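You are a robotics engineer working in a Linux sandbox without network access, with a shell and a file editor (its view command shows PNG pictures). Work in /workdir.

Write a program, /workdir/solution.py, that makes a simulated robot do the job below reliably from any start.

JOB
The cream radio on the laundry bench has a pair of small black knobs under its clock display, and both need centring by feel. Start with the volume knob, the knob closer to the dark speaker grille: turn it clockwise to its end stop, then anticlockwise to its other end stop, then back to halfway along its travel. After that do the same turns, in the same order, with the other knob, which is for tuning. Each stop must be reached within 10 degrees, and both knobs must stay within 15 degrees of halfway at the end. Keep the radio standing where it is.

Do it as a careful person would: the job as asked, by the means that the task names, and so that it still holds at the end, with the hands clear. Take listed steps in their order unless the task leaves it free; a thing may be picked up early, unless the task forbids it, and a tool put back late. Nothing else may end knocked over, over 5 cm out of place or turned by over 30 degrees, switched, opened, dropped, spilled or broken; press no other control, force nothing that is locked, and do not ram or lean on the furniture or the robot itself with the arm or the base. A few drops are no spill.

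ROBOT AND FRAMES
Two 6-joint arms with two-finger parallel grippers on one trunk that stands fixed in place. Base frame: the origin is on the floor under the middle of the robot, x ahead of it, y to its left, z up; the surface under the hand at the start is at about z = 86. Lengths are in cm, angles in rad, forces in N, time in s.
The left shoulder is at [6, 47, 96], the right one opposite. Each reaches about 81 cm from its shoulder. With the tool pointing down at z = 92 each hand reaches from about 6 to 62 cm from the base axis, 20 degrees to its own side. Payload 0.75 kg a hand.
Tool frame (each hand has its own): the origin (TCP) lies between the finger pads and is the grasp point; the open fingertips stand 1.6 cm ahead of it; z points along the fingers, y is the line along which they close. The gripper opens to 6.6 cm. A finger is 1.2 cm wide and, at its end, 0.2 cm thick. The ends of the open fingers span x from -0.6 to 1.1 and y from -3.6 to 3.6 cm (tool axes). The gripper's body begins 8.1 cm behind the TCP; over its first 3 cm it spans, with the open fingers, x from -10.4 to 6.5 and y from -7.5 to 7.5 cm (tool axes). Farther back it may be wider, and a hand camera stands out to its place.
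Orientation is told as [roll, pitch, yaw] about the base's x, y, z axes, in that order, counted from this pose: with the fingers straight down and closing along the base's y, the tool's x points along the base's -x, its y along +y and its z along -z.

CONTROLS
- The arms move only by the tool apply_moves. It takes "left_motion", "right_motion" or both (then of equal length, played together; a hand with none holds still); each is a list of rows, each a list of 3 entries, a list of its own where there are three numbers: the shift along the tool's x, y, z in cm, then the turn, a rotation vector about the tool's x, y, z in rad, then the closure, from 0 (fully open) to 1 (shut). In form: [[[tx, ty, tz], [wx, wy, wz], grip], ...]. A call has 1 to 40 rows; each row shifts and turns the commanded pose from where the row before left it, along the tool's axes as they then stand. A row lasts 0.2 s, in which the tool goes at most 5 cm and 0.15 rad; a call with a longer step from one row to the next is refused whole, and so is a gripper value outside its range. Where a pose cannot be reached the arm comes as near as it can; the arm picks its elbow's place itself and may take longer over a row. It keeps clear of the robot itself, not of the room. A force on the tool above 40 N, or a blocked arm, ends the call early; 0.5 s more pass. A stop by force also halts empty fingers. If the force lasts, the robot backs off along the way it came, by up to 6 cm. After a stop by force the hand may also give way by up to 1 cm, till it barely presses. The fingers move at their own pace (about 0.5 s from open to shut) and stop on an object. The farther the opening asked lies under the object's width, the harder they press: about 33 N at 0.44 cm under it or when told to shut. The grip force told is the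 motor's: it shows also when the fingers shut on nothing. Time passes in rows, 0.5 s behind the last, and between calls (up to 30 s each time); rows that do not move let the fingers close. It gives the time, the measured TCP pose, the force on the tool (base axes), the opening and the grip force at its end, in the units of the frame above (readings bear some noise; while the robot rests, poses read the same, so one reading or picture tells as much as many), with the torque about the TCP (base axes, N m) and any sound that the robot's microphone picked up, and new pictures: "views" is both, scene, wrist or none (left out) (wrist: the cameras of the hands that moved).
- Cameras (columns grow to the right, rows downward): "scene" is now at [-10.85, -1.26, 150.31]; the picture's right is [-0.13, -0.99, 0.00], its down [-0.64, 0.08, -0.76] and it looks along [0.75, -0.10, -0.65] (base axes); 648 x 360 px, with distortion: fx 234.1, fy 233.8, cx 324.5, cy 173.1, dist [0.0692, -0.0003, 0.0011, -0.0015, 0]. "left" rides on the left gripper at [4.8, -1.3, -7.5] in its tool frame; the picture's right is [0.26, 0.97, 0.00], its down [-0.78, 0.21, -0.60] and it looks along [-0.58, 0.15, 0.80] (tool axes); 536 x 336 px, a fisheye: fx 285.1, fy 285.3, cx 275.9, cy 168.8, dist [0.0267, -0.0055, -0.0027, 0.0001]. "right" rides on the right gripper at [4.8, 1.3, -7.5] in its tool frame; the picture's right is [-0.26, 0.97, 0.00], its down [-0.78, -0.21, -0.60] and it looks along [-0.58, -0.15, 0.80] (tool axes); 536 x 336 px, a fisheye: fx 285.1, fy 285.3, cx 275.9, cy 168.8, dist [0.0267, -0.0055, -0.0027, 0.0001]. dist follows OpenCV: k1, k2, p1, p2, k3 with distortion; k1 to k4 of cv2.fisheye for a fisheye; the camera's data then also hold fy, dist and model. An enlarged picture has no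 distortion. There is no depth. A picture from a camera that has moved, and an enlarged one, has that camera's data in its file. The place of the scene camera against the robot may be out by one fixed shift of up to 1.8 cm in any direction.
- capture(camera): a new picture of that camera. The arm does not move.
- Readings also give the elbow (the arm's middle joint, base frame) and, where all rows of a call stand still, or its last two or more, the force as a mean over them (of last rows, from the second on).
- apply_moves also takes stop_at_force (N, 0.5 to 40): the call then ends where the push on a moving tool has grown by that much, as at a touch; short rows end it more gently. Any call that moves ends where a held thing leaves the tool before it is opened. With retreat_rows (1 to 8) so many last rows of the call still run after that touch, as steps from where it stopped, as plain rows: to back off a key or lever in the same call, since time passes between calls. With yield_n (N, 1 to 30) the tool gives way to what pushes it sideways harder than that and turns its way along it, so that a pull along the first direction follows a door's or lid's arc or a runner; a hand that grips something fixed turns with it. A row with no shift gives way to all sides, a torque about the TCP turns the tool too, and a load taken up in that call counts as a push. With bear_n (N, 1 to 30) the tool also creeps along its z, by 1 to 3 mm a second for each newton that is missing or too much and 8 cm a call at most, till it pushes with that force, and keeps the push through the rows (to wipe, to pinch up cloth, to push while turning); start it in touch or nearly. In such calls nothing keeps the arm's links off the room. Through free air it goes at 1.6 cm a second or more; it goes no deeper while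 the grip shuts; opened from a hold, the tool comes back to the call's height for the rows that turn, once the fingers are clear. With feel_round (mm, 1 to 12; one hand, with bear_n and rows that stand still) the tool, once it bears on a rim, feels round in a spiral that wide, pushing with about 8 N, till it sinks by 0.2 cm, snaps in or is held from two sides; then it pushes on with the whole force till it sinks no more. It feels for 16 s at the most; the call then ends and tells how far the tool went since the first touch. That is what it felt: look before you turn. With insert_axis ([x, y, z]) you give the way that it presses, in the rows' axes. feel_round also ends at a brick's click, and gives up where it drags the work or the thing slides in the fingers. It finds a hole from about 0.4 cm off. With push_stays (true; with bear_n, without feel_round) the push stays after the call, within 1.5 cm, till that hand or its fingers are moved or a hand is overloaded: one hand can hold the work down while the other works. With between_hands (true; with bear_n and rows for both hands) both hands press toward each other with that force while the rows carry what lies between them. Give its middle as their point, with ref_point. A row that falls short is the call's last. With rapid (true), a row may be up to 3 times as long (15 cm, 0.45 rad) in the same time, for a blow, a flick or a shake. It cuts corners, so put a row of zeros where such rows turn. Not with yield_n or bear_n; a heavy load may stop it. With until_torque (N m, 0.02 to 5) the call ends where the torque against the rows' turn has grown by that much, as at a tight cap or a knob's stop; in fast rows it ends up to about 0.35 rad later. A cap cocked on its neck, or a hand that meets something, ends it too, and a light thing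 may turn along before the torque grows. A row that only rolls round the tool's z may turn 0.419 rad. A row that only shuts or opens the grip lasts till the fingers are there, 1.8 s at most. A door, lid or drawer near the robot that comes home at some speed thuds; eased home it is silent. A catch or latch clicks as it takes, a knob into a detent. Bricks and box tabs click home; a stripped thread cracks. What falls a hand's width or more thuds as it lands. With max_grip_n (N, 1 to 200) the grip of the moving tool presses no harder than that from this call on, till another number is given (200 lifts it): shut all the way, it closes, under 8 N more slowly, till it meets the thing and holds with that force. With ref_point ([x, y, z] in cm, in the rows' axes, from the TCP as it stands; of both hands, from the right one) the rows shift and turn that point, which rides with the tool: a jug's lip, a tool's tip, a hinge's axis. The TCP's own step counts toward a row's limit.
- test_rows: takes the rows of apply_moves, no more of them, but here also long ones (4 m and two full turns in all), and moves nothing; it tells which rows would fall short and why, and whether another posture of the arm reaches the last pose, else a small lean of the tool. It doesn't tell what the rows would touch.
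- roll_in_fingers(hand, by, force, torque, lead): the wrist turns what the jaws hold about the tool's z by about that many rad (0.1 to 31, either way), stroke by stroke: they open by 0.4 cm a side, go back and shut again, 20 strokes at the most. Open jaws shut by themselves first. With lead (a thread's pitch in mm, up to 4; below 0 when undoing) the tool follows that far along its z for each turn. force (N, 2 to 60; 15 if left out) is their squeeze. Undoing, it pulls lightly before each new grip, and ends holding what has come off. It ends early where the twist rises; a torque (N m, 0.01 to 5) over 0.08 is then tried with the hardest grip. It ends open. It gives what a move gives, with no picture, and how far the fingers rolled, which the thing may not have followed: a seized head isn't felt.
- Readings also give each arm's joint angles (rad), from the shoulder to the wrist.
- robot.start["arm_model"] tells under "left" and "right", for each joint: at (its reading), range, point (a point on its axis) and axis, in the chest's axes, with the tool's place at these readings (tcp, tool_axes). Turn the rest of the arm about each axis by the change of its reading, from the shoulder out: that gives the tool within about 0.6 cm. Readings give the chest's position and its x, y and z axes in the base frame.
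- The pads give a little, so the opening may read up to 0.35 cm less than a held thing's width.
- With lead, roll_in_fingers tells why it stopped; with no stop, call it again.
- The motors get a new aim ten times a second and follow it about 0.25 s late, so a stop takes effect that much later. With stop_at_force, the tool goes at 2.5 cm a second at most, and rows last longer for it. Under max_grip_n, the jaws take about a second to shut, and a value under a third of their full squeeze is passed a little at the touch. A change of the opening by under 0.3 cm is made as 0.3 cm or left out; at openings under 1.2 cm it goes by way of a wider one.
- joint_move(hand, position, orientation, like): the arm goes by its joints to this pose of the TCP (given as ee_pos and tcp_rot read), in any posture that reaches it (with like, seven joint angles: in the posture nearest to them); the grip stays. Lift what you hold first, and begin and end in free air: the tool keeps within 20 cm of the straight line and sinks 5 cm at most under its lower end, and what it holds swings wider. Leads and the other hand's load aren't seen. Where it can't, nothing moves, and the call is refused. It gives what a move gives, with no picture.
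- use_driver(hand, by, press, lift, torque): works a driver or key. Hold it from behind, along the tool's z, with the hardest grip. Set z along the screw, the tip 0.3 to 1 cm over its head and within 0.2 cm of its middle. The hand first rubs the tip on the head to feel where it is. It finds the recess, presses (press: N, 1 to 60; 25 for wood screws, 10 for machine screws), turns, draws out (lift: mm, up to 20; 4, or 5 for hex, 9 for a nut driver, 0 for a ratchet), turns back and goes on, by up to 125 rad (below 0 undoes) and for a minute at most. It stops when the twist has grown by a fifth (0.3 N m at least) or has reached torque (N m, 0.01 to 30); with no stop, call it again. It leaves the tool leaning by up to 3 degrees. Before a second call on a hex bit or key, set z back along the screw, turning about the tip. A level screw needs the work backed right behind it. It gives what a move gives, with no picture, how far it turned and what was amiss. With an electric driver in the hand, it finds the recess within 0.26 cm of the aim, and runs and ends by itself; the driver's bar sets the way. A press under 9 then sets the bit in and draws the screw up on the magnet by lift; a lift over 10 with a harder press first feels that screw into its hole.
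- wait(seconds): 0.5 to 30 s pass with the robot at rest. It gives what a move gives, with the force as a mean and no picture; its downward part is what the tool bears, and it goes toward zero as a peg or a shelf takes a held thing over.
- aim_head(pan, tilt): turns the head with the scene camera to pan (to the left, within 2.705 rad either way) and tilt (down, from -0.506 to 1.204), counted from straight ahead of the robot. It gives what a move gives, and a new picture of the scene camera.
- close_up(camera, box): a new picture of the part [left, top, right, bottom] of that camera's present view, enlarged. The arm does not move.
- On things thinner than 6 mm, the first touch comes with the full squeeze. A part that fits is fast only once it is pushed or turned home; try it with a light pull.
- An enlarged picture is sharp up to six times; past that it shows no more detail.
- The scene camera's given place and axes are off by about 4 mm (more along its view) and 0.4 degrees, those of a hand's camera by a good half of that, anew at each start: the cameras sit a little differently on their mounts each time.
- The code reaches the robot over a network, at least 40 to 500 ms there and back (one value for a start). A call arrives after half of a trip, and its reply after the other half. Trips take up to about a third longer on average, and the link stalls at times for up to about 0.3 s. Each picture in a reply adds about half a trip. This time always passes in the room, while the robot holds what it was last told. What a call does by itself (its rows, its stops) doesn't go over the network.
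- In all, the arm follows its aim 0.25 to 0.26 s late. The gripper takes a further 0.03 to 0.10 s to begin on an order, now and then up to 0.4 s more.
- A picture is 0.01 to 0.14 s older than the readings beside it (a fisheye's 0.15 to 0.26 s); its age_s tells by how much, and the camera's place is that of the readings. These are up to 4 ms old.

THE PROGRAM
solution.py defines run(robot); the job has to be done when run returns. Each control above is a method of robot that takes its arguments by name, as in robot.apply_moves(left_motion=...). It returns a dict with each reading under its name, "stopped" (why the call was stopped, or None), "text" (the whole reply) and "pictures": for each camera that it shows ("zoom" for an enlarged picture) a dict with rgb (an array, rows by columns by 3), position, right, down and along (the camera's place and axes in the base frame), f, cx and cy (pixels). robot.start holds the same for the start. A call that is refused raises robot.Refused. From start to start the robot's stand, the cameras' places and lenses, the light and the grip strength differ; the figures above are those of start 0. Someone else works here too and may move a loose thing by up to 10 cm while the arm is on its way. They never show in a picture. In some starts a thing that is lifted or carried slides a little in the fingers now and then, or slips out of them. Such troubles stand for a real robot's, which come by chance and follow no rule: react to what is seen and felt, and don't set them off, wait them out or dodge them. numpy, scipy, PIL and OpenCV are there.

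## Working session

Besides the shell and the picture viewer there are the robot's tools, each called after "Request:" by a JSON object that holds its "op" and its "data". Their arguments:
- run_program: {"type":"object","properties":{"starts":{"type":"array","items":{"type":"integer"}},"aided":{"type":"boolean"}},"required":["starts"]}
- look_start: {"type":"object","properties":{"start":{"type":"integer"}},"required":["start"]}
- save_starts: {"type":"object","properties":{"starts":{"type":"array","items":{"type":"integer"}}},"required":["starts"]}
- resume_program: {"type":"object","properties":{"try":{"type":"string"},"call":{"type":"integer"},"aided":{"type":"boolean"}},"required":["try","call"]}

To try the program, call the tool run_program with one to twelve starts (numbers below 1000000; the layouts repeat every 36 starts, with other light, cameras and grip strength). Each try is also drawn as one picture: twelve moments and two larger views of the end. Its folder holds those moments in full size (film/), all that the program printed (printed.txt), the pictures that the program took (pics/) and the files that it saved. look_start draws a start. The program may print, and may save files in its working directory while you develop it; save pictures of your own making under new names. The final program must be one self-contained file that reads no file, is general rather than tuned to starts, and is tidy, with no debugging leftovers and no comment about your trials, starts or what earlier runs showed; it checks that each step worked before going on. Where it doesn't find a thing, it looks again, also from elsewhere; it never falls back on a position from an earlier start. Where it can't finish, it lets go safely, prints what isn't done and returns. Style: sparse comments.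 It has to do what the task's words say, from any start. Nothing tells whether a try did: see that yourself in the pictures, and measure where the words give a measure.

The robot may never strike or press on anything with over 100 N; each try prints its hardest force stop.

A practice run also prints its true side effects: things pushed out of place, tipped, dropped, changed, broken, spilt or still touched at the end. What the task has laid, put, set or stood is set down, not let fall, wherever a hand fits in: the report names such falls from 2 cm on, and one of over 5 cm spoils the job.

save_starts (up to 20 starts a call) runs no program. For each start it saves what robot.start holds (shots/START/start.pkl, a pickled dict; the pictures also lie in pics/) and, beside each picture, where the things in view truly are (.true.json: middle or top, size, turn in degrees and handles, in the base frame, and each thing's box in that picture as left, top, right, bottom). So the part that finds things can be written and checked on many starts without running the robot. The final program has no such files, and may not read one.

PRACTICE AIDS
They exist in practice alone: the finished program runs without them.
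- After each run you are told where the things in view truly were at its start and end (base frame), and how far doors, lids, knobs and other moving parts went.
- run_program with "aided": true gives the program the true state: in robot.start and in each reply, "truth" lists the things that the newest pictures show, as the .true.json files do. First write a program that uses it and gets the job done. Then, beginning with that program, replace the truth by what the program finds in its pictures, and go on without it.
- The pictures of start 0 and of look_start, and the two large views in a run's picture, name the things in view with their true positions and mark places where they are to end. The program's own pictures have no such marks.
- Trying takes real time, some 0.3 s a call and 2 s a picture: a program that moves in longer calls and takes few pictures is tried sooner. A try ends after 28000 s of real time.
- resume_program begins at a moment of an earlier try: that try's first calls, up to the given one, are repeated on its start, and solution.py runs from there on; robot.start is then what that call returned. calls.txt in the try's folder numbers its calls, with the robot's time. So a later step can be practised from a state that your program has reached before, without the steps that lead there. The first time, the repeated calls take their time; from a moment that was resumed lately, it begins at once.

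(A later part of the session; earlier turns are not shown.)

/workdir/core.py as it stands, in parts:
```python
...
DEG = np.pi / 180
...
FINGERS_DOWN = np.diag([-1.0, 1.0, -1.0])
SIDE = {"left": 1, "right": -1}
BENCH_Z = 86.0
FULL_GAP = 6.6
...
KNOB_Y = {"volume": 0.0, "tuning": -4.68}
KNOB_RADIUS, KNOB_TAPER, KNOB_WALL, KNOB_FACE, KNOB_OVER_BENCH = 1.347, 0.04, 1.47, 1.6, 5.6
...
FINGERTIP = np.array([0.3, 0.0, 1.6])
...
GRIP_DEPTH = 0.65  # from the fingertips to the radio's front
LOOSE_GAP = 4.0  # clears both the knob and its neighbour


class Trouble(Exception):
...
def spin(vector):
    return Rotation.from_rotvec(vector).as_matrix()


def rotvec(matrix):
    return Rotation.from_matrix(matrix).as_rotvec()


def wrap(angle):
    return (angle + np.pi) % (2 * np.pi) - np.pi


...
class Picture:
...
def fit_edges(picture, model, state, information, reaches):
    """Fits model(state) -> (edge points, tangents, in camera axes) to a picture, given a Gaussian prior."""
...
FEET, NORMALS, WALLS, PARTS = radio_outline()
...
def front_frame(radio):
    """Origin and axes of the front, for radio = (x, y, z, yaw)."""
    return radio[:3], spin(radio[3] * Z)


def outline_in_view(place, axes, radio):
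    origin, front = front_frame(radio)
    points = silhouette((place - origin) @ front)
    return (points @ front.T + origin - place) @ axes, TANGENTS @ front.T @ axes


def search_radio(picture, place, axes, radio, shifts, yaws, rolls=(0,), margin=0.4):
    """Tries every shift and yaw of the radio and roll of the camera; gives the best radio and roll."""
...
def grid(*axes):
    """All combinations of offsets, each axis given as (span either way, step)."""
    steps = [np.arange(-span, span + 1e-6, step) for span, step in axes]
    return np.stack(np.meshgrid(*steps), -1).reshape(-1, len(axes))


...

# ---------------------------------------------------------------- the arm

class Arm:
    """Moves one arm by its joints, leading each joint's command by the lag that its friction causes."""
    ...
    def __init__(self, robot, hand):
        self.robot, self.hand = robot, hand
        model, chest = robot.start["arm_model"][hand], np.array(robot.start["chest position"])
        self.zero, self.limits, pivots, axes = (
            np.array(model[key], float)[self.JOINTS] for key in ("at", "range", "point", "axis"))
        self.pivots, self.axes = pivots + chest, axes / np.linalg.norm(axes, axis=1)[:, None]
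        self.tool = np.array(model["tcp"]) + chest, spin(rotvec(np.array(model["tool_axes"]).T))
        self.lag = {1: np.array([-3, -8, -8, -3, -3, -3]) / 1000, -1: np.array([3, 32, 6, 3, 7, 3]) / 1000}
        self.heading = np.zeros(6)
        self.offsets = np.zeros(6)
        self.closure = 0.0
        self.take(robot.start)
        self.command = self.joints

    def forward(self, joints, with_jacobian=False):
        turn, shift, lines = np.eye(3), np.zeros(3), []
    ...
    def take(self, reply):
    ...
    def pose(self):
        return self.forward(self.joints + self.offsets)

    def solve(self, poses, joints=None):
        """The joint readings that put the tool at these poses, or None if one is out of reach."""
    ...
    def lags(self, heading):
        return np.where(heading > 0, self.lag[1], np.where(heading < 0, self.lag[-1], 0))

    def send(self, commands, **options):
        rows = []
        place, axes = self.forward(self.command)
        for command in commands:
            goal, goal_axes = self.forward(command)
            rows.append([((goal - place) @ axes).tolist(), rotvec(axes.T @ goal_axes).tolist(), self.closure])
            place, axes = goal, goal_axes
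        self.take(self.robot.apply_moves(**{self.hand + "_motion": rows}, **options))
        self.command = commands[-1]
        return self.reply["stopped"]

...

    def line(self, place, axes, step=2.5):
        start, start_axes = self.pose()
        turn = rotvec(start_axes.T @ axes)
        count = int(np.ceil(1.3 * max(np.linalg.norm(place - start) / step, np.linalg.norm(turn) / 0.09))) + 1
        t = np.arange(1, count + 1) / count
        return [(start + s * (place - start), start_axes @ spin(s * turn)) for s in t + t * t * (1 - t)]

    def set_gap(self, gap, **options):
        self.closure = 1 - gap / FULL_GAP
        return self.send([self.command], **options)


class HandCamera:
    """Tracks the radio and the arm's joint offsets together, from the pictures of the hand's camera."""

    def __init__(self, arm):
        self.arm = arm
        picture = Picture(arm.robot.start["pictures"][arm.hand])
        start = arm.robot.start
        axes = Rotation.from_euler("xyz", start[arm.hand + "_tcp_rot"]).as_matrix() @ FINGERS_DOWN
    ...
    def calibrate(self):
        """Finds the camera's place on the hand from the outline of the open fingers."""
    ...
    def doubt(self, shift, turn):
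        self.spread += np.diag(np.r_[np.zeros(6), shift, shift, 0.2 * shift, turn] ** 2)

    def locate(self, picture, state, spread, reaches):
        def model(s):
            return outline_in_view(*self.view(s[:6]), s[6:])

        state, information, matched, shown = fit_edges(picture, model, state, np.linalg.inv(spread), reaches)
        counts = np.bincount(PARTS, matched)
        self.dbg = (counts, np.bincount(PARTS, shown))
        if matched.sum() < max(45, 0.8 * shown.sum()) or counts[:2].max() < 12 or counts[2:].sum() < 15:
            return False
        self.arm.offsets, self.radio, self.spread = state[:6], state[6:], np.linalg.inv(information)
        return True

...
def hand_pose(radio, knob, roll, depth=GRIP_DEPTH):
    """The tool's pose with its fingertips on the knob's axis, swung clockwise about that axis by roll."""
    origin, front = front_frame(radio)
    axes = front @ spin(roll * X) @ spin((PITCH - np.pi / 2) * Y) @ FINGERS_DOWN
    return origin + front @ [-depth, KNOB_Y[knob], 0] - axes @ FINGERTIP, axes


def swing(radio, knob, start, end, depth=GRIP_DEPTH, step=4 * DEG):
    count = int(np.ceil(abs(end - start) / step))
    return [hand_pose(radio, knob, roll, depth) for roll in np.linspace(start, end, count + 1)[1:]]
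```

```bash
cd /workdir && cp core.py core_old.py && python3 - <<'EOF'
s=open('core.py').read()

s=s.replace('''LOOSE_GAP = 4.0  # clears both the knob and its neighbour
''','''STANDOFF = 4.5
LOOSE_GAP = 4.0  # clears both the knob and its neighbour
GRIP_FORCE, STOP_TORQUE = 14, 0.05
SWING, RUN_UP = 32 * DEG, 8 * DEG
''')

s=s.replace('''# ---------------------------------------------------------------- the arm
''','''def find_radio(robot):
    """The radio's place as the head's camera sees it."""
    middle = np.array([42, 0, BENCH_Z + KNOB_OVER_BENCH, 0])
    shifts, yaws = grid((18, 0.75), (30, 0.6), (0, 1)), np.arange(-30, 31, 10) * DEG
    for pan, tilt in ((0, 0.8), (0.3, 0.7), (-0.3, 0.7), (0, 1.0)):
        scene = Picture(robot.aim_head(pan=pan, tilt=tilt)["pictures"]["scene"])
        radio, _ = search_radio(scene, scene.place, scene.axes, middle, shifts, yaws, margin=0.5)
        pixels = scene.pixels(outline_in_view(scene.place, scene.axes, radio)[0])
        box = np.clip([pixels.min(0) - 14, pixels.max(0) + 14], 0, scene.grey.shape[::-1]).astype(int)
        if np.min(box[1] - box[0]) < 30:
            continue
        zoom = Picture(robot.close_up(camera="scene", box=box.ravel().tolist())["pictures"]["zoom"])
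        radio, _, matched, _ = fit_edges(zoom, lambda state: outline_in_view(zoom.place, zoom.axes, state),
                                         radio, np.diag([0.1, 0.1, 25, 10]), (20, 12, 6, 4))
        if matched.mean() > 0.6:
            return radio
    raise Trouble("the radio is not to be seen")


# ---------------------------------------------------------------- the arm
''')

a=s.index('    def send(self'); b=s.index('    def line(self')
s=s[:a]+'''    def send(self, commands, views="none", **options):
        rows = []
        place, axes = self.forward(self.command)
        for start, end in zip([self.command] + commands, commands):
            goal, goal_axes = self.forward(end)
            count = 1 + int(max(np.linalg.norm(goal - place) / 4.5, np.linalg.norm(rotvec(axes.T @ goal_axes)) / 0.14))
            for joints in np.linspace(start, end, count + 1)[1:]:
                goal, goal_axes = self.forward(joints)
                rows.append([((goal - place) @ axes).tolist(), rotvec(axes.T @ goal_axes).tolist(), self.closure])
                place, axes = goal, goal_axes
        while rows:
            batch, rows = rows[:40], rows[40:]
            self.take(self.robot.apply_moves(**{self.hand + "_motion": batch}, views="none" if rows else views, **options))
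            if self.reply["stopped"]:
                self.command, self.heading, self.command_known = self.joints, np.zeros(6), False
                return self.reply["stopped"]
        self.command = commands[-1]
        return None

    def follow(self, poses, free=True, **options):
        path = self.solve(poses)
        if path is None:
            raise Trouble("the hand cannot reach where it has to go")
        commands, held, run = [], self.joints, np.zeros(6)
        for joints in path:
            step = joints - held
            moves = (np.abs(step) > 0.001) | (np.sign(step) == self.heading)
            heading = np.where(moves, np.sign(step), self.heading)
            run = np.where(heading == self.heading, run, 0) + np.abs(step) * moves
            held, self.heading = np.where(moves, joints, held), heading
            commands.append(held - self.lags(heading))
        stopped = self.send(commands + commands[-1:], **options)
        if free and not stopped:
            self.learn(run > 0.005)
        return stopped

    def learn(self, moved):
        """Lays a miss to the lags, or to the command where a stop has left that uncertain."""
        miss = np.clip(self.joints - self.command - self.lags(self.heading), -0.03, 0.03) * moved
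        if self.command_known:
            for way, lag in self.lag.items():
                lag += 0.6 * miss * (self.heading == way)
        else:
            self.command, self.command_known = self.command + miss, True

'''+s[b:]
s=s.replace('''        self.command = self.joints

    def forward''','''        self.command, self.command_known = self.joints, True

    def forward''')
s=s.replace('''        return self.send([self.command], **options)
''','''        return self.send([self.command], **options)

    def park(self, x=24, y=28, z=112):
        place = np.array([x, SIDE[self.hand] * y, z], float)
        for _ in range(3):
            self.follow(self.line(place, FINGERS_DOWN))
            if np.linalg.norm(self.pose()[0] - place) < 3:
                return
        raise Trouble(f"the {self.hand} hand cannot get out of the way")
''')
s=s.replace("        self.dbg = (counts, np.bincount(PARTS, shown))\n","")
s=s.replace('''    count = int(np.ceil(abs(end - start) / step))
    return [hand_pose(radio, knob, roll, depth) for roll in np.linspace(start, end, count + 1)[1:]]''','''    count = 1 + int(abs(end - start) / step)
    return [hand_pose(radio, knob, roll, depth) for roll in np.linspace(start, end, count + 1)[1:]]''')
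s=s.rstrip('\n')+'''


def roll_range(arm, radio, knob, depth=GRIP_DEPTH):
    """How far the hand can swing either way about a knob."""
    way_in = arm.solve(arm.line(*hand_pose(radio, knob, 0, depth)))
    ends = []
    for way in (-1, 1):
        joints, end = way_in, 0
        for roll in way * np.linspace(0, SWING, 17):
            joints = joints and arm.solve([hand_pose(radio, knob, roll + way * 3 * DEG, depth)], joints[-1])
            end = roll if joints else end
        ends.append(end)
    return np.array(ends)


# ---------------------------------------------------------------- the job

class Knob:
    """What is known of a knob: its angle, counted on through full turns, and the stops found so far."""

    def __init__(self, name):
        self.name, self.angle, self.stops, self.centred = name, None, [], False

    def note(self, pointer):
        self.angle = pointer if self.angle is None else self.angle + wrap(pointer - self.angle)

    def to_halfway(self):
        return np.mean(self.stops) - self.angle


class Turner:
    """One hand at work on the radio's knobs."""

    def __init__(self, arm):
        self.arm, self.camera = arm, HandCamera(arm)
        self.at_radio = False

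    def tip(self, knob):
        """The fingertips' place from the knob's foot, and the hand's swing about the knob."""
        (origin, front), (place, axes) = front_frame(self.camera.radio), self.arm.pose()
        level = hand_pose(self.camera.radio, knob.name, 0)[1]
        return (place + axes @ FINGERTIP - origin) @ front - KNOB_Y[knob.name] * Y, rotvec(axes @ level.T) @ front @ X

    def miss(self, knob, depth=GRIP_DEPTH):
        return np.linalg.norm(self.tip(knob)[0] + depth * X)

    def look(self):
        if not self.camera.look():
            raise Trouble("the hand's camera lost the radio")

    def move(self, poses):
        stopped = self.arm.follow(poses, views="wrist")
        if stopped:
            raise Trouble(stopped)
        self.look()

    def stand_before(self, knob, depth, step, tolerance):
        for _ in range(3):
            self.move(self.arm.line(*hand_pose(self.camera.radio, knob.name, 0, depth), step=step))
            if self.miss(knob, depth) < tolerance:
                return
        raise Trouble(f"the hand cannot line up with the {knob.name} knob")

    def approach(self, radio, knob):
        arm, camera = self.arm, self.camera
        for spot in ((24, 28, 112), (26, 22, 104), (22, 34, 102)):
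            arm.park(*spot)
            if camera.calibrate():
                break
        else:
            raise Trouble("the hand's camera cannot make out the fingers")
        camera.radio = radio
        camera.doubt(2, 0.1)
        views = (hand_pose(radio + [0, 0, 2, 0], knob.name, 0, depth) for depth in (14, 11, 8))
        paths = [path for path in (arm.line(*view) for view in views) if arm.solve(path)]
        if not paths:
            raise Trouble("the hand cannot get in front of the radio")
        self.at_radio = True
        self.move(paths[0])
        self.stand_before(knob, STANDOFF, 2.5, 1.5)
        arm.set_gap(LOOSE_GAP)
        # Views from both ends of the swing tell the arm's errors from the radio's place.
        for roll in (*0.9 * roll_range(arm, camera.radio, knob.name, STANDOFF)[::SIDE[arm.hand]], 0):
            self.move(swing(camera.radio, knob.name, self.tip(knob)[1], roll, STANDOFF))
        self.home = camera.radio[:3]

    def read(self, knob):
        for _ in range(3):
            pointer = self.camera.pointer(knob.name)
            if pointer is not None:
                return knob.note(pointer)
            tip, roll = self.tip(knob)
            self.move(swing(self.camera.radio, knob.name, roll, roll - np.copysign(12 * DEG, roll), -tip[0]))
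        raise Trouble(f"the {knob.name} knob's pointer cannot be made out")

    def line_up(self, knob, start, way):
        """Swings the open fingers to the start of a stroke, arriving in the stroke's own direction."""
        back = start - way * RUN_UP
        for tolerance in (0.25, 0.3, 0.35, 0.45):
            radio = self.camera.radio
            self.move(swing(radio, knob.name, self.tip(knob)[1], back, step=6 * DEG)
                      + swing(radio, knob.name, back, start, step=2.1 * DEG))
            if self.miss(knob) < tolerance:
                return
            if self.miss(knob) > 1.2:
                break
        raise Trouble(f"the fingers cannot line up with the {knob.name} knob")

    def stroke(self, knob, turn):
        """Grips, turns and lets go. Tells how far the knob went and whether it seemed to meet a stop."""
        arm, camera, way = self.arm, self.camera, np.sign(turn)
        low, high = roll_range(arm, camera.radio, knob.name)
        if high - low < 30 * DEG:
            raise Trouble(f"the hand has no room to turn the {knob.name} knob")
        turn = way * min(abs(turn), high - low - RUN_UP - 2 * DEG)
        self.line_up(knob, (low + high + way * RUN_UP - turn) / 2, way)
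        before, first_roll = knob.angle, self.tip(knob)[1]
        arm.set_gap(0, max_grip_n=GRIP_FORCE)
        if abs(arm.gap - 2 * KNOB_RADIUS) > 0.4:
            raise Trouble(f"the fingers did not close on the {knob.name} knob")
        (origin, front), (place, axes) = front_frame(camera.radio), arm.pose()
        foot = origin + front @ Y * KNOB_Y[knob.name]
        # A slight lean toward where the radio stood keeps it from creeping.
        lean = np.clip(0.5 * (self.home - origin), -0.15, 0.15) * [1, 1, 0]
        poses = []
        for share in np.linspace(0, 1, 2 + int(abs(turn) / (4 * DEG)))[1:]:
            turned = spin(front @ X * turn * share)
            poses.append((foot + turned @ (place - foot) + lean * share, turned @ axes))
        felt = arm.follow(poses, free=False, until_torque=STOP_TORQUE)
        rolled = self.tip(knob)[1] - first_roll
        arm.set_gap(LOOSE_GAP, views="wrist")
        camera.doubt(0.3, 0.02)
        self.look()
        self.read(knob)
        went = way * (knob.angle - before)
        return went, bool(felt) or went < way * rolled - 7 * DEG

    def find_stop(self, knob, way):
        """Turns till the knob resists, and till a further short stroke takes it no farther."""
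        resisted = False
        for _ in range(24):
            trying = resisted
            went, resisted = self.stroke(knob, way * (14 * DEG if trying else np.pi))
            if trying and resisted and went < 5 * DEG:
                return knob.angle + way * max(0, -went)
        raise Trouble(f"no end stop was felt on the {knob.name} knob")

    def centre(self, knob):
        self.stand_before(knob, 2.4, 0.8, 0.45)
        self.stand_before(knob, GRIP_DEPTH, 0.5, 0.6)
        self.read(knob)
        for way in (1, -1)[len(knob.stops):]:
            knob.stops.append(self.find_stop(knob, way))
        if knob.stops[0] - knob.stops[1] < 90 * DEG:
            knob.stops = []
            raise Trouble(f"the {knob.name} knob's stops lie too close together to be its ends")
        for _ in range(10):
            if abs(knob.to_halfway()) < 4 * DEG:
                break
            self.stroke(knob, knob.to_halfway() + np.copysign(DEG, knob.to_halfway()))
        self.move(self.arm.line(*hand_pose(self.camera.radio, knob.name, self.tip(knob)[1], STANDOFF), step=0.8))

    def check(self, knob):
        self.stand_before(knob, STANDOFF, 1.5, 1.5)
        self.read(knob)
        knob.centred = len(knob.stops) == 2 and abs(knob.to_halfway()) < 8 * DEG
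        return knob.centred

    def work(self, knobs):
        for _ in range(2):
            for knob in knobs:
                for _ in range(3):
                    if self.check(knob):
                        break
                    self.centre(knob)
                else:
                    raise Trouble(f"the {knob.name} knob does not stay at halfway")

    def withdraw(self):
        arm = self.arm
        if self.at_radio:
            arm.set_gap(max(LOOSE_GAP, FULL_GAP * (1 - arm.closure)))
            (origin, front), (place, axes) = front_frame(self.camera.radio), arm.pose()
            depth = (origin - place) @ front @ X
            for clear in (11, 8, 5):
                path = arm.line(place - front @ X * max(clear - depth, 0) + 0.3 * Z, axes, step=1.2)
                if arm.solve(path):
                    arm.follow(path)
                    break
            self.at_radio = False
        arm.park()
        arm.set_gap(FULL_GAP)


def choose_arm(arms, radio):
    def merit(arm):
        room = min(np.ptp(roll_range(arm, radio, knob)) for knob in KNOB_Y)
        return min(room, 50 * DEG) + 0.001 * SIDE[arm.hand] * (radio[1] + KNOB_Y["tuning"] / 2)

    return max(arms, key=merit)


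def run(robot):
    arms = [Arm(robot, hand) for hand in SIDE]
    turners = {arm: Turner(arm) for arm in arms}
    knobs = [Knob(name) for name in KNOB_Y]
    for _ in range(5):
        turner = None
        try:
            try:
                for arm in arms:
                    arm.park()
                radio = find_radio(robot)
                turner = turners[choose_arm(arms, radio)]
                turner.approach(radio, next((knob for knob in knobs if not knob.centred), knobs[0]))
                turner.work(knobs)
            finally:
                if turner:
                    turner.withdraw()
            print("Both knobs are centred.")
            return
        except (Trouble, robot.Refused) as trouble:
            print("Backing off:", trouble)
    print("Not done:", ", ".join(f"the {knob.name} knob" for knob in knobs if not knob.centred) or "parking the hand")
'''
open('core.py','w').write(s)
EOF
cat > dbg.py <<'EOF'


import pickle, time
np.set_printoptions(precision=2,suppress=True,linewidth=200)
class Rec:
    def __init__(s,robot): s.r=robot; s.log=[]; s.Refused=robot.Refused; s.start=robot.start; s.truth={}; s.note(robot.start)
    def note(s,r):
        for t in r.get('truth',[]) or []: s.truth[t['name']]=t
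    def __getattr__(s,n):
        def f(**k):
            r=getattr(s.r,n)(**k); s.log.append((n,k,r)); s.note(r)
            return r
        return f
    def save(s): pickle.dump([('start',{},s.start)]+s.log,open('log.pkl','wb'))
_run=run
def run(robot):
    robot=Rec(robot)
    try: _run(robot)
    finally: robot.save()
_cur=[Knob('volume')]
def _rep(t,tag):
    a,cam=t.arm,t.camera; k=_cur[0]; tip,roll=t.tip(k); r=a.reply; T=a.robot.truth; h=a.hand
    pa=cam.pointer(k.name) if tag=='look' else None
    tr=''
    if 'radio volume knob' in T: tr=f"true {T['radio volume knob']['now']} {T.get('radio tuning knob',{}).get('now')} {T['radio volume knob']['pivot']}"
    print(f"{tag:5s} #{len(a.robot.log)} t{r['time_s']:.0f} tip",tip,f'roll {roll/DEG:.1f}','radio',cam.radio*[1,1,1,57.3],'ptr',pa and round(pa/DEG,1),tr,
      'gap',a.gap,r[h+'_grip_force'],'Tx',r[h+'_torque'][0],'e',((a.joints-a.command)*1000).round(0).astype(int),(r['stopped'] or '')[:70])
def _wrap(cls,name,pre=None,post=None):
    f=getattr(cls,name)
    def g(s,*a,**k):
        if pre: pre(s,*a,**k)
        r=f(s,*a,**k)
        if post: post(s,r,*a,**k)
        return r
    setattr(cls,name,g)
_T={}
def _setk(s,k,*a): _cur[0]=k; _T[s.arm]=s
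_wrap(Turner,'check',_setk,lambda s,r,k: print('check',k.name,r,np.array(k.stops)/DEG,round(k.angle/DEG,1)))
_wrap(Turner,'approach',lambda s,r,k:(_setk(s,k),print('approach',s.arm.hand,r*[1,1,1,57.3])),lambda s,*a:print('offsets',s.arm.offsets/DEG,'lag',s.arm.lag[1]*1000,s.arm.lag[-1]*1000))
_wrap(Turner,'look',None,lambda s,r:_rep(s,'look'))
_wrap(Turner,'stroke',lambda s,k,t:print('--- stroke',k.name,round(t/DEG)),lambda s,r,k,t:print('    went',round(r[0]/DEG,1),r[1]))
_wrap(Arm,'follow',None,lambda s,r,*a,**k: k.get('free',True) or _rep(_T[s],'turn'))
_wrap(Arm,'set_gap',None,lambda s,r,g,**k: g==0 and _rep(_T[s],'grip'))
_wrap(HandCamera,'calibrate',None,lambda s,r:print('calibrate',r,s.mount))
_wrap(HandCamera,'locate',None,lambda s,r,*a: r or print('locate failed'))
EOF
cat core.py dbg.py > solution.py; python3 -c "
import pickle,types,time
exec(open('core.py').read())
L=pickle.load(open('runs/004_start0/log.pkl','rb'))
robot=types.SimpleNamespace(start=L[0][2])
arms=[Arm(robot,h) for h in SIDE]
for a in arms:
    a.joints=a.solve(a.line(np.array([24,SIDE[a.hand]*28,112.]),FINGERS_DOWN))[-1]
for x in (31,36,40.8,46,50):
  for y in (-15,-10,-4.7,.3,5.3,10,15):
    r=np.array([x,y,91.6,0]); t=time.time()
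    print(x,y,choose_arm(arms,r).hand,[(roll_range(a,r,k)/DEG).round().tolist() for a in arms for k in KNOB_Y],[[a.solve(a.line(*hand_pose(r+[0,0,2,0],'volume',0,d))) is not None for d in (14,11,8)] for a in arms],round(time.time()-t,1))
"
```

```text
31 -15 right [[0.0, 0.0], [0.0, 0.0], [-32.0, 26.0], [-32.0, 22.0]] [[False, False, False], [True, True, True]] 1.5
31 -10 right [[-32.0, 12.0], [0.0, 0.0], [-32.0, 28.0], [-32.0, 26.0]] [[True, True, True], [True, True, True]] 1.2
31 -4.7 right [[-32.0, 32.0], [-32.0, 14.0], [-32.0, 32.0], [-32.0, 28.0]] [[True, True, True], [True, True, True]] 1.4
31 0.3 right [[-32.0, 32.0], [-32.0, 32.0], [-32.0, 32.0], [-32.0, 32.0]] [[True, True, True], [True, True, True]] 1.4
31 5.3 left [[-32.0, 32.0], [-32.0, 32.0], [-32.0, 32.0], [-32.0, 32.0]] [[True, True, True], [True, True, True]] 1.5
31 10 left [[-28.0, 32.0], [-32.0, 32.0], [-12.0, 32.0], [-32.0, 32.0]] [[True, True, True], [True, True, True]] 1.3
31 15 left [[-26.0, 32.0], [-28.0, 32.0], [0.0, 0.0], [-10.0, 32.0]] [[True, True, True], [False, False, False]] 1.4
36 -15 right [[0.0, 0.0], [0.0, 0.0], [-32.0, 26.0], [-32.0, 22.0]] [[False, False, False], [True, True, True]] 1.3
36 -10 right [[-32.0, 8.0], [0.0, 0.0], [-32.0, 28.0], [-32.0, 26.0]] [[True, True, True], [True, True, True]] 1.4
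36 -4.7 right [[-32.0, 32.0], [-32.0, 12.0], [-32.0, 32.0], [-32.0, 30.0]] [[True, True, True], [True, True, True]] 1.5
36 0.3 right [[-32.0, 32.0], [-32.0, 32.0], [-32.0, 32.0], [-32.0, 32.0]] [[True, True, True], [True, True, True]] 1.4
36 5.3 left [[-32.0, 32.0], [-32.0, 32.0], [-32.0, 32.0], [-32.0, 32.0]] [[True, True, True], [True, True, True]] 1.4
36 10 left [[-28.0, 32.0], [-32.0, 32.0], [-8.0, 32.0], [-32.0, 32.0]] [[True, True, True], [True, True, True]] 1.4
36 15 left [[-26.0, 32.0], [-28.0, 32.0], [0.0, 0.0], [-6.0, 32.0]] [[True, True, True], [False, False, False]] 1.4
40.8 -15 right [[0.0, 0.0], [0.0, 0.0], [-32.0, 26.0], [-32.0, 22.0]] [[False, False, False], [True, True, True]] 1.4
40.8 -10 right [[-32.0, 2.0], [0.0, 0.0], [-32.0, 30.0], [-32.0, 26.0]] [[True, True, True], [True, True, True]] 1.3
40.8 -4.7 right [[-32.0, 32.0], [-32.0, 6.0], [-32.0, 32.0], [-32.0, 30.0]] [[True, True, True], [True, True, True]] 1.6
40.8 0.3 right [[-32.0, 32.0], [-32.0, 32.0], [-32.0, 32.0], [-32.0, 32.0]] [[True, True, True], [True, True, True]] 1.8
40.8 5.3 left [[-32.0, 32.0], [-32.0, 32.0], [-30.0, 32.0], [-32.0, 32.0]] [[True, True, True], [True, True, True]] 1.8
40.8 10 left [[-30.0, 32.0], [-32.0, 32.0], [-2.0, 32.0], [-30.0, 32.0]] [[True, True, True], [True, True, True]] 1.6
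40.8 15 left [[-26.0, 32.0], [-30.0, 32.0], [0.0, 0.0], [-0.0, 32.0]] [[True, True, True], [False, False, False]] 1.6
46 -15 right [[0.0, 0.0], [0.0, 0.0], [-32.0, 26.0], [-32.0, 22.0]] [[False, False, False], [True, True, True]] 1.4
46 -10 right [[0.0, 0.0], [0.0, 0.0], [-32.0, 30.0], [-32.0, 26.0]] [[True, True, True], [True, True, True]] 1.5
46 -4.7 right [[-32.0, 22.0], [-32.0, 0.0], [-32.0, 32.0], [-32.0, 30.0]] [[True, True, True], [True, True, True]] 1.7
46 0.3 right [[-32.0, 32.0], [-32.0, 24.0], [-32.0, 32.0], [-32.0, 32.0]] [[True, True, True], [True, True, True]] 2.0
46 5.3 left [[-32.0, 32.0], [-32.0, 32.0], [-20.0, 32.0], [-32.0, 32.0]] [[True, True, True], [True, True, True]] 1.6
46 10 left [[-30.0, 32.0], [-32.0, 32.0], [0.0, 0.0], [-20.0, 32.0]] [[True, True, True], [True, True, True]] 2.1
46 15 left [[-26.0, 32.0], [-30.0, 32.0], [0.0, 0.0], [0.0, 0.0]] [[True, True, True], [False, False, False]] 1.3
50 -15 right [[0.0, 0.0], [0.0, 0.0], [-32.0, 26.0], [-32.0, 22.0]] [[False, False, False], [True, True, True]] 1.9
50 -10 right [[0.0, 0.0], [0.0, 0.0], [-32.0, 30.0], [-32.0, 26.0]] [[True, True, True], [True, True, True]] 1.4
50 -4.7 right [[-32.0, 14.0], [0.0, 0.0], [-32.0, 32.0], [-32.0, 32.0]] [[True, True, True], [True, True, True]] 1.4
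50 0.3 right [[-32.0, 32.0], [-32.0, 16.0], [-32.0, 32.0], [-32.0, 32.0]] [[True, True, True], [True, True, True]] 1.4
50 5.3 left [[-32.0, 32.0], [-32.0, 32.0], [-10.0, 32.0], [-32.0, 32.0]] [[True, True, True], [True, True, True]] 1.5
50 10 left [[-30.0, 32.0], [-32.0, 32.0], [0.0, 0.0], [-10.0, 32.0]] [[True, True, True], [True, True, True]] 1.5
50 15 left [[-26.0, 32.0], [-30.0, 32.0], [0.0, 0.0], [0.0, 0.0]] [[True, True, True], [False, False, False]] 1.5
```

Request:
{"op": "run_program", "data": {"starts": [0,1,2], "aided": true}}

```text
start 0: the program ran to its end; ended at 595 s after 243 calls; force stops 0; side effects: none; picture: runs/008_start0/film.png
truly, at the start (base frame, cm): radio volume knob middle [40.0, -4.7, 91.6], turned to 20.0 degrees (shut 0.0, open 270.0); radio tuning knob middle [40.0, -9.4, 91.6], turned to 90.0 degrees (shut 0.0, open 270.0); radio middle [45.1, 0.5, 95.6], turned -90.0 degrees; stud press lever middle [55.3, -13.0, 116.9], turned to -0.0 degrees (shut 0.0, open 32.0); stud press ram middle [64.4, -13.0, 97.6], slid to -0.0 (shut 0.0, open 3.1); ultrasonic cleaner time button middle [65.8, -32.5, 97.8], slid to -0.0 (shut 0.0, open 0.2); yellow bib middle [56.9, -36.9, 86.1], its own corners [[49.1, -48.0, 86.1], [64.2, -48.0, 86.1], [64.6, -26.3, 86.1], [48.9, -26.2, 86.1]], 100% lying open
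truly, at the end (base frame, cm): radio volume knob middle [39.8, -5.1, 91.6], turned to 139.4 degrees (shut 0.0, open 270.0); radio tuning knob middle [39.9, -9.7, 91.6], turned to 89.7 degrees (shut 0.0, open 270.0); stud press lever middle [55.3, -13.0, 116.9], turned to -0.0 degrees (shut 0.0, open 32.0); radio middle [44.9, 0.2, 95.6], turned -89.0 degrees; yellow bib middle [56.9, -36.9, 86.1], its own corners [[49.1, -48.0, 86.1], [64.2, -48.0, 86.1], [64.6, -26.3, 86.1], [48.9, -26.2, 86.1]], 100% lying open; ultrasonic cleaner time button middle [65.8, -32.5, 97.8], slid to -0.0 (shut 0.0, open 0.2)
truly, parts that move: radio volume knob turns from 0 (shut) to 270 (open) degrees: 20 at the start, 0 to 270 on the way, 139.4 at the end; radio tuning knob turns from 0 (shut) to 270 (open) degrees: 90 at the start, -0 to 270 on the way, 89.7 at the end; stud press lever turns from 0 (shut) to 32 (open) degrees: -0 at the start, -0 to -0 on the way, -0 at the end; stud press ram slides from 0 (shut) to 31 (open) mm: -0 at the start, -0 to -0 on the way, -0 at the end; ultrasonic cleaner time button slides from 0 (shut) to 2 (open) mm: -0 at the start, -0 to -0 on the way, -0 at the end
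look  #226 t553 tip [-0.69  0.09 -0.08] roll -14.2 radio [40.36 -4.89 91.41  1.47] ptr 1.0 true 139.1 0.2 [40.7, -5.1, 91.6] gap 3.96 0.0 Tx -0.2 e [ 0 -1  1  0 -5 11] 
    went 21.8 True
--- stroke tuning -14
look  #227 t556 tip [-1.2  -0.09  0.29] roll 1.6 radio [40.38 -4.87 91.4   1.47] ptr 0.8 true 139.1 0.2 [40.7, -5.1, 91.6] gap 3.96 0.1 Tx 0.13 e [-14   1   0 -13 -10   3] 
look  #228 t558 tip [-0.61  0.03 -0.03] roll 0.2 radio [40.38 -4.87 91.42  1.51] ptr 1.2 true 139.1 0.2 [40.7, -5.1, 91.6] gap 3.96 0.0 Tx 0.17 e [-14   2  -4  -8 -10  -4] 
grip  #229 t560 tip [-0.61  0.02 -0.03] roll 0.2 radio [40.38 -4.87 91.42  1.51] ptr None true 139.1 0.5 [40.7, -5.1, 91.6] gap 2.68 12.7 Tx 0.13 e [-14   3  -8  -1  -8  -8] 
turn  #230 t563 tip [-0.64  0.01 -0.05] roll -13.0 radio [40.38 -4.87 91.42  1.51] ptr None true 139.1 -0.0 [40.6, -5.1, 91.6] gap 2.66 11.5 Tx 0.11 e [-14   2  -5  -4  -9   8] 
look  #231 t564 tip [-0.62  0.03 -0.03] roll -13.7 radio [40.37 -4.88 91.4   1.42] ptr 1.1 true 139.1 0.0 [40.6, -5.1, 91.6] gap 3.96 0.0 Tx 0.0 e [-14   2  -6  -3  -9  -5] 
    went -0.1 True
--- stroke tuning 135
look  #232 t567 tip [-0.63  0.06 -0.09] roll -22.6 radio [40.35 -4.89 91.4   1.39] ptr 1.0 true 139.3 0.0 [40.6, -5.1, 91.6] gap 3.96 0.1 Tx -0.13 e [ -8  37 -15  -2  -8 -10] 
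grip  #233 t568 tip [-0.54 -0.01 -0.09] roll -22.6 radio [40.35 -4.89 91.4   1.39] ptr None true 139.3 0.2 [40.7, -5.1, 91.6] gap 2.7 12.7 Tx 0.13 e [-11  37 -15  -2  -8 -10] 
turn  #234 t572 tip [-0.5   0.09 -0.04] roll 26.0 radio [40.35 -4.89 91.4   1.39] ptr None true 139.3 48.7 [40.7, -5.1, 91.6] gap 2.7 12.3 Tx -0.06 e [-10  36 -17   0 -12  -5] 
look  #235 t573 tip [-0.54  0.07 -0.05] roll 26.0 radio [40.38 -4.85 91.41  1.53] ptr 50.0 true 139.3 48.7 [40.7, -5.1, 91.6] gap 4.0 0.2 Tx 0.04 e [-11  35 -16  -4 -13  -2] 
    went 49.0 False
--- stroke tuning 86
look  #236 t577 tip [-0.56  0.1   0.05] roll -22.8 radio [40.36 -4.86 91.4   1.52] ptr 49.1 true 139.4 48.7 [40.7, -5.1, 91.6] gap 4.0 0.1 Tx -0.15 e [ -8  40 -20  -2  -4  -9] 
grip  #237 t579 tip [-0.53  0.06  0.07] roll -22.8 radio [40.36 -4.86 91.4   1.52] ptr None true 139.4 48.8 [40.7, -5.1, 91.6] gap 2.7 13.0 Tx -0.22 e [-10  37 -17  -4  -8 -12] 
turn  #238 t583 tip [-0.52 -0.02  0.08] roll 25.4 radio [40.36 -4.86 91.4   1.52] ptr None true 139.4 97.1 [40.7, -5.1, 91.6] gap 2.7 12.5 Tx 0.03 e [-10  36 -19   5 -12 -13] 
locate failed
locate failed
Backing off: the hand's camera lost the radio
Not done: the tuning knob

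start 1: the program ran to its end; ended at 518 s after 194 calls; force stops 0; side effects: none; picture: runs/008_start1/film.png
truly, at the start (base frame, cm): radio volume knob middle [40.0, 5.3, 91.6], turned to 20.0 degrees (shut 0.0, open 270.0); radio tuning knob middle [40.0, 0.6, 91.6], turned to 90.0 degrees (shut 0.0, open 270.0); radio middle [45.1, 10.5, 95.6], turned -90.0 degrees; stud press lever middle [55.3, -3.0, 116.9], turned to -0.0 degrees (shut 0.0, open 32.0); stud press ram middle [64.4, -3.0, 97.6], slid to -0.0 (shut 0.0, open 3.1); yellow bib middle [56.9, -26.9, 86.1], its own corners [[49.1, -38.0, 86.1], [64.2, -38.0, 86.1], [64.6, -16.3, 86.1], [48.9, -16.2, 86.1]], 100% lying open; ultrasonic cleaner time button middle [65.8, -22.5, 97.8], slid to -0.0 (shut 0.0, open 0.2); silver bangle middle [54.4, -43.5, 86.3], turned 0.0 degrees; ultrasonic cleaner middle [71.6, -30.0, 91.8], turned -90.0 degrees; ultrasonic cleaner lid middle [73.4, -30.0, 98.1], turned to -0.0 degrees (shut 0.0, open 100.0)
truly, at the end (base frame, cm): radio volume knob middle [39.7, 5.1, 91.6], turned to 130.2 degrees (shut 0.0, open 270.0); radio tuning knob middle [39.7, 0.5, 91.6], turned to 134.6 degrees (shut 0.0, open 270.0); radio middle [44.8, 10.3, 95.6], turned -90.0 degrees; stud press lever middle [55.3, -3.0, 116.9], turned to -0.0 degrees (shut 0.0, open 32.0); yellow bib middle [56.9, -26.9, 86.1], its own corners [[49.1, -38.0, 86.1], [64.2, -38.0, 86.1], [64.6, -16.3, 86.1], [48.9, -16.2, 86.1]], 100% lying open; silver bangle middle [54.4, -43.5, 86.3], turned 0.0 degrees; ultrasonic cleaner time button middle [65.8, -22.5, 97.8], slid to -0.0 (shut 0.0, open 0.2)
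truly, parts that move: radio volume knob turns from 0 (shut) to 270 (open) degrees: 20 at the start, -0 to 270 on the way, 130.2 at the end; radio tuning knob turns from 0 (shut) to 270 (open) degrees: 90 at the start, -0 to 270 on the way, 134.6 at the end; stud press lever turns from 0 (shut) to 32 (open) degrees: -0 at the start, -0 to -0 on the way, -0 at the end; stud press ram slides from 0 (shut) to 31 (open) mm: -0 at the start, -0 to -0 on the way, -0 at the end; ultrasonic cleaner time button slides from 0 (shut) to 2 (open) mm: -0 at the start, -0 to -0 on the way, -0 at the end; ultrasonic cleaner lid turns from 0 (shut) to 100 (open) degrees: -0 at the start, -0 to -0 on the way, -0 at the end
  0.07] roll 31.3 radio [39.12  4.74 91.45 -0.74] ptr 53.1 true 130.2 54.2 [40.5, 5.2, 91.6] gap 3.95 0.0 Tx -0.07 e [ -2 -12   4   7  -4  -5] 
    went 54.7 False
--- stroke tuning 82
look  #179 t481 tip [-0.63 -0.04  0.02] roll -23.2 radio [39.11  4.74 91.46 -0.78] ptr 54.2 true 130.2 54.2 [40.5, 5.2, 91.6] gap 3.95 0.0 Tx -0.1 e [ -5 -14   5   3 -11   0] 
grip  #180 t482 tip [-0.68  0.02  0.05] roll -22.9 radio [39.11  4.74 91.46 -0.78] ptr None true 130.2 54.1 [40.5, 5.2, 91.6] gap 2.66 12.7 Tx -0.02 e [ -3 -12   2   8  -2  -6] 
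turn  #181 t488 tip [-0.74 -0.05  0.04] roll 31.6 radio [39.11  4.74 91.46 -0.78] ptr None true 130.2 108.7 [40.5, 5.2, 91.6] gap 2.63 12.9 Tx -0.24 e [ -1 -10   2   6  -1  -4] 
look  #182 t489 tip [-0.71 -0.08  0.06] roll 31.6 radio [39.1   4.71 91.46 -0.66] ptr 109.2 true 130.2 108.7 [40.5, 5.2, 91.6] gap 4.03 0.0 Tx -0.18 e [-1 -8 -1  3  0 -3] 
    went 56.0 False
--- stroke tuning 26
look  #183 t493 tip [-0.72 -0.01 -0.  ] roll -8.8 radio [39.11  4.72 91.44 -0.73] ptr 110.2 true 130.2 108.7 [40.5, 5.2, 91.6] gap 4.03 0.1 Tx -0.14 e [ -3 -13   6   1  -6   2] 
grip  #184 t495 tip [-0.71 -0.03  0.01] roll -8.5 radio [39.11  4.72 91.44 -0.73] ptr None true 130.2 108.7 [40.5, 5.1, 91.6] gap 2.66 12.7 Tx -0.15 e [ -2 -10   0   4   0  -4] 
turn  #185 t498 tip [-0.75 -0.05  0.01] roll 17.2 radio [39.11  4.72 91.44 -0.73] ptr None true 130.2 134.6 [40.5, 5.1, 91.6] gap 2.66 13.4 Tx -0.23 e [ -1 -14   7   2  -5  -1] 
look  #186 t499 tip [-0.74 -0.04  0.04] roll 17.2 radio [39.1   4.68 91.44 -0.63] ptr 136.3 true 130.2 134.6 [40.5, 5.1, 91.6] gap 3.98 0.1 Tx -0.08 e [ -1 -14   5   2  -5  -2] 
    went 27.1 False
look  #187 t502 tip [-4.52 -0.02  0.1 ] roll 17.4 radio [39.09  4.69 91.42 -0.66] ptr 136.2 true 130.2 134.6 [40.5, 5.1, 91.6] gap 3.98 0.0 Tx -0.1 e [ -2  30 -12  -5   0  -5] 
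look  #188 t504 tip [-4.5   0.1   0.08] roll 0.1 radio [39.13  4.68 91.44 -0.7 ] ptr 135.7 true 130.2 134.6 [40.5, 5.1, 91.6] gap 3.98 0.0 Tx 0.16 e [ 2 25 -6  0  4 -3] 
check tuning True [269.07  -1.57] 135.7
look  #189 t506 tip [-4.48 -0.01  0.25] roll -0.4 radio [39.13  4.67 91.42 -0.74] ptr 132.3 true 130.2 134.6 [40.5, 5.1, 91.6] gap 3.98 0.1 Tx 0.12 e [ 3 25 -9 -4  9  4] 
check volume True [270.2  -1.8] 132.3
look  #190 t509 tip [-4.45  0.05 -0.04] roll -0.0 radio [39.14  4.65 91.42 -0.76] ptr 136.4 true 130.2 134.6 [40.5, 5.1, 91.6] gap 3.98 0.0 Tx -0.19 e [ -4 -12   4   0  -4   1] 
check tuning True [269.07  -1.57] 136.4
Both knobs are centred.

start 2: the program ran to its end; ended at 513 s after 205 calls; force stops 0; side effects: none; picture: runs/008_start2/film.png
truly, at the start (base frame, cm): radio volume knob middle [40.0, 0.3, 91.6], turned to 20.0 degrees (shut 0.0, open 270.0); radio tuning knob middle [40.0, -4.4, 91.6], turned to 90.0 degrees (shut 0.0, open 270.0); radio middle [45.1, 5.5, 95.6], turned -90.0 degrees; stud press lever middle [55.3, -8.0, 116.9], turned to -0.0 degrees (shut 0.0, open 32.0); stud press ram middle [64.4, -8.0, 97.6], slid to -0.0 (shut 0.0, open 3.1); ultrasonic cleaner time button middle [65.8, -27.5, 97.8], slid to -0.0 (shut 0.0, open 0.2); yellow bib middle [56.9, -31.9, 86.1], its own corners [[49.1, -43.0, 86.1], [64.2, -43.0, 86.1], [64.6, -21.3, 86.1], [48.9, -21.2, 86.1]], 100% lying open; white napkin middle [66.5, 28.9, 88.2], its own corners [[52.2, 43.4, 88.3], [52.1, 15.3, 88.3], [80.3, 14.9, 88.3], [80.4, 43.0, 88.3]], 100% lying open; pressing board middle [66.5, 29.0, 87.1], turned -90.0 degrees; ultrasonic cleaner start button middle [65.9, -42.5, 97.8], slid to -0.0 (shut 0.0, open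 0.2)
truly, at the end (base frame, cm): radio volume knob middle [39.6, -0.1, 91.6], turned to 135.4 degrees (shut 0.0, open 270.0); radio tuning knob middle [39.6, -4.8, 91.6], turned to 270.0 degrees (shut 0.0, open 270.0); radio middle [44.6, 5.1, 95.6], turned -89.0 degrees; stud press lever middle [55.3, -8.0, 116.9], turned to -0.0 degrees (shut 0.0, open 32.0); yellow bib middle [56.9, -31.9, 86.1], its own corners [[49.1, -43.0, 86.1], [64.2, -43.0, 86.1], [64.6, -21.3, 86.1], [48.9, -21.2, 86.1]], 100% lying open; ultrasonic cleaner time button middle [65.8, -27.5, 97.8], slid to -0.0 (shut 0.0, open 0.2); silver bangle middle [54.4, -48.5, 86.3], turned 0.0 degrees
truly, parts that move: radio volume knob turns from 0 (shut) to 270 (open) degrees: 20 at the start, -0 to 270 on the way, 135.4 at the end; radio tuning knob turns from 0 (shut) to 270 (open) degrees: 90 at the start, 90 to 270 on the way, 270 at the end; stud press lever turns from 0 (shut) to 32 (open) degrees: -0 at the start, -0 to -0 on the way, -0 at the end; stud press ram slides from 0 (shut) to 31 (open) mm: -0 at the start, -0 to -0 on the way, -0 at the end; ultrasonic cleaner time button slides from 0 (shut) to 2 (open) mm: -0 at the start, -0 to -0 on the way, -0 at the end; ultrasonic cleaner start button slides from 0 (shut) to 2 (open) mm: -0 at the start, -0 to -0 on the way, -0 at the end
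.4, -0.1, 91.6] gap 2.65 12.7 Tx -0.06 e [ 3 26 -6  8  1 -3] 
turn  #178 t452 tip [-0.74 -0.08  0.13] roll 11.2 radio [38.92  0.51 91.46  1.96] ptr None true 135.4 270.0 [40.4, -0.1, 91.6] gap 2.63 11.8 Tx -0.24 e [ 3 24 -5  5  4 -7] 
look  #179 t454 tip [-0.65 -0.02  0.17] roll 11.8 radio [38.9   0.45 91.48  1.81] ptr 268.6 true 135.4 270.0 [40.4, -0.1, 91.6] gap 4.03 0.1 Tx -0.12 e [ 2 23 -5  1  4  3] 
    went -0.5 True
--- stroke tuning -180
locate failed
locate failed
Backing off: the hand's camera lost the radio
approach right [40.87 -0.9  92.38  0.45]
calibrate True [ 4.63  1.38 -7.48]
locate failed
look  #191 t478 tip [-12.18  -0.94   3.03] roll 0.0 radio [38.97  0.51 91.43  1.76] ptr 268.8 true 135.4 270.0 [40.4, -0.1, 91.6] gap 6.6 0.1 Tx 0.16 e [-5 -8  4  3 -3 -3] 
look  #192 t480 tip [-4.48  0.22 -0.09] roll -0.0 radio [38.99  0.46 91.44  1.71] ptr 269.4 true 135.4 270.0 [40.4, -0.1, 91.6] gap 6.6 0.1 Tx -0.12 e [ 2 -3  2  0 10  7] 
look  #194 t485 tip [-4.59  0.07  0.02] roll 28.9 radio [38.98  0.43 91.46  1.72] ptr 269.6 true 135.4 270.0 [40.4, -0.1, 91.6] gap 3.9 0.0 Tx -0.04 e [ 2 26 -9  5  3 -5] 
look  #195 t490 tip [-4.58 -0.06  0.04] roll -28.9 radio [38.98  0.43 91.45  1.71] ptr 269.8 true 135.4 270.0 [40.4, -0.1, 91.6] gap 3.9 0.0 Tx 0.26 e [ -4 -10  12   0  -8   5] 
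look  #196 t492 tip [-4.52 -0.   -0.07] roll -0.1 radio [38.98  0.41 91.48  1.7 ] ptr 269.4 true 135.4 270.0 [40.4, -0.1, 91.6] gap 3.9 0.1 Tx -0.15 e [  2  29 -10   5   6  -5] 
offsets [ 0.03  0.26 -0.1   1.99  2.62  0.88] lag [-4.66 -8.56 -9.83  0.24 -7.05 -5.02] [ 1.95 28.34  8.82  4.64  6.01  5.26]
look  #197 t494 tip [-4.53  0.06  0.09] roll -0.4 radio [38.99  0.44 91.48  1.68] ptr 135.9 true 135.4 270.0 [40.4, -0.1, 91.6] gap 3.9 0.1 Tx 0.24 e [-3 -5  2  1 -2 -4] 
check volume True [268.94   1.17] 135.9
look  #198 t496 tip [-4.45  0.05 -0.08] roll 0.1 radio [38.98  0.43 91.51  1.66] ptr 269.1 true 135.4 270.0 [40.4, -0.1, 91.6] gap 3.9 0.0 Tx -0.17 e [  1  30 -10   1   4  -1] 
check tuning False [269.16] 269.1
look  #199 t498 tip [-2.42  0.01 -0.01] roll 0.3 radio [38.98  0.44 91.49  1.67] ptr 269.0 true 135.4 270.0 [40.4, -0.1, 91.6] gap 3.9 0.2 Tx -0.11 e [ 2 -5  3  5  6  5] 
look  #200 t501 tip [-0.72  0.01  0.01] roll 0.2 radio [38.98  0.44 91.49  1.67] ptr 269.1 true 135.4 270.0 [40.4, -0.1, 91.6] gap 3.9 0.1 Tx -0.06 e [ 4 -6  7 -2  6 11] 
--- stroke tuning -180
locate failed
locate failed
Backing off: the hand's camera lost the radio
Not done: the tuning knob
```

```bash
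cd /workdir && grep -n -B3 -A1 "Backing" runs/008_start0/printed.txt | cut -c1-190 | head -60; grep -n -B3 "Backing" runs/008_start2/printed.txt | cut -c1-190 | head -60; grep -c "" runs/008_start*/printed.txt; du -sh runs/008*
```

```text
125-turn  #93 t235 tip [-0.62  0.01  0.01] roll 25.3 radio [40.52 -4.68 91.39  1.77] ptr None true 135.7 138.7 [40.8, -4.9, 91.6] gap 2.68 12.5 Tx -0.03 e [ 0 40 -9  0 10  5] 
126-locate failed
127-locate failed
128:Backing off: the hand's camera lost the radio
129-approach right [39.97 -4.9  91.77  1.4 ]
--
174---- stroke tuning -180
175-locate failed
176-locate failed
177:Backing off: the hand's camera lost the radio
178-approach right [39.85 -4.97 91.77  1.26]
--
217---- stroke tuning -180
218-locate failed
219-locate failed
220:Backing off: the hand's camera lost the radio
221-approach right [39.84 -5.02 91.77  1.31]
--
235---- stroke tuning -180
236-locate failed
237-locate failed
238:Backing off: the hand's camera lost the radio
239-approach right [39.85 -5.02 91.76  1.31]
--
287-turn  #238 t583 tip [-0.52 -0.02  0.08] roll 25.4 radio [40.36 -4.86 91.4   1.52] ptr None true 139.4 97.1 [40.7, -5.1, 91.6] gap 2.7 12.5 Tx 0.03 e [-10  36 -19   5 -12 -13] 
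288-locate failed
289-locate failed
290:Backing off: the hand's camera lost the radio
291-Not done: the tuning knob
140-turn  #101 t276 tip [-0.83 -0.14  0.07] roll 31.5 radio [39.21  0.71 91.38  1.66] ptr None true 135.4 270.0 [40.6, 0.0, 91.6] gap 2.63 11.9 Tx -0.19 e [  4  21  -5  13   4 -15] 
141-locate failed
142-locate failed
143:Backing off: the hand's camera lost the radio
--
163-turn  #126 t333 tip [-0.78 -0.23  0.32] roll 31.1 radio [39.17  0.66 91.49  1.73] ptr None true 135.4 270.0 [40.5, 0.0, 91.6] gap 2.63 11.6 Tx -0.21 e [  5  22  -9  18   4 -21] 
164-locate failed
165-locate failed
166:Backing off: the hand's camera lost the radio
--
185-turn  #150 t389 tip [-0.67 -0.09  0.13] roll 31.3 radio [39.12  0.58 91.44  1.54] ptr None true 135.4 270.0 [40.5, 0.0, 91.6] gap 2.65 12.1 Tx -0.21 e [ 3 23 -5  6  7 -5] 
186-locate failed
187-locate failed
188:Backing off: the hand's camera lost the radio
--
216---- stroke tuning -180
217-locate failed
218-locate failed
219:Backing off: the hand's camera lost the radio
--
235---- stroke tuning -180
236-locate failed
237-locate failed
238:Backing off: the hand's camera lost the radio
runs/008_start0/printed.txt:291
runs/008_start1/printed.txt:246
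runs/008_start2/printed.txt:239
112M	runs/008_start0
87M	runs/008_start1
97M	runs/008_start2
```

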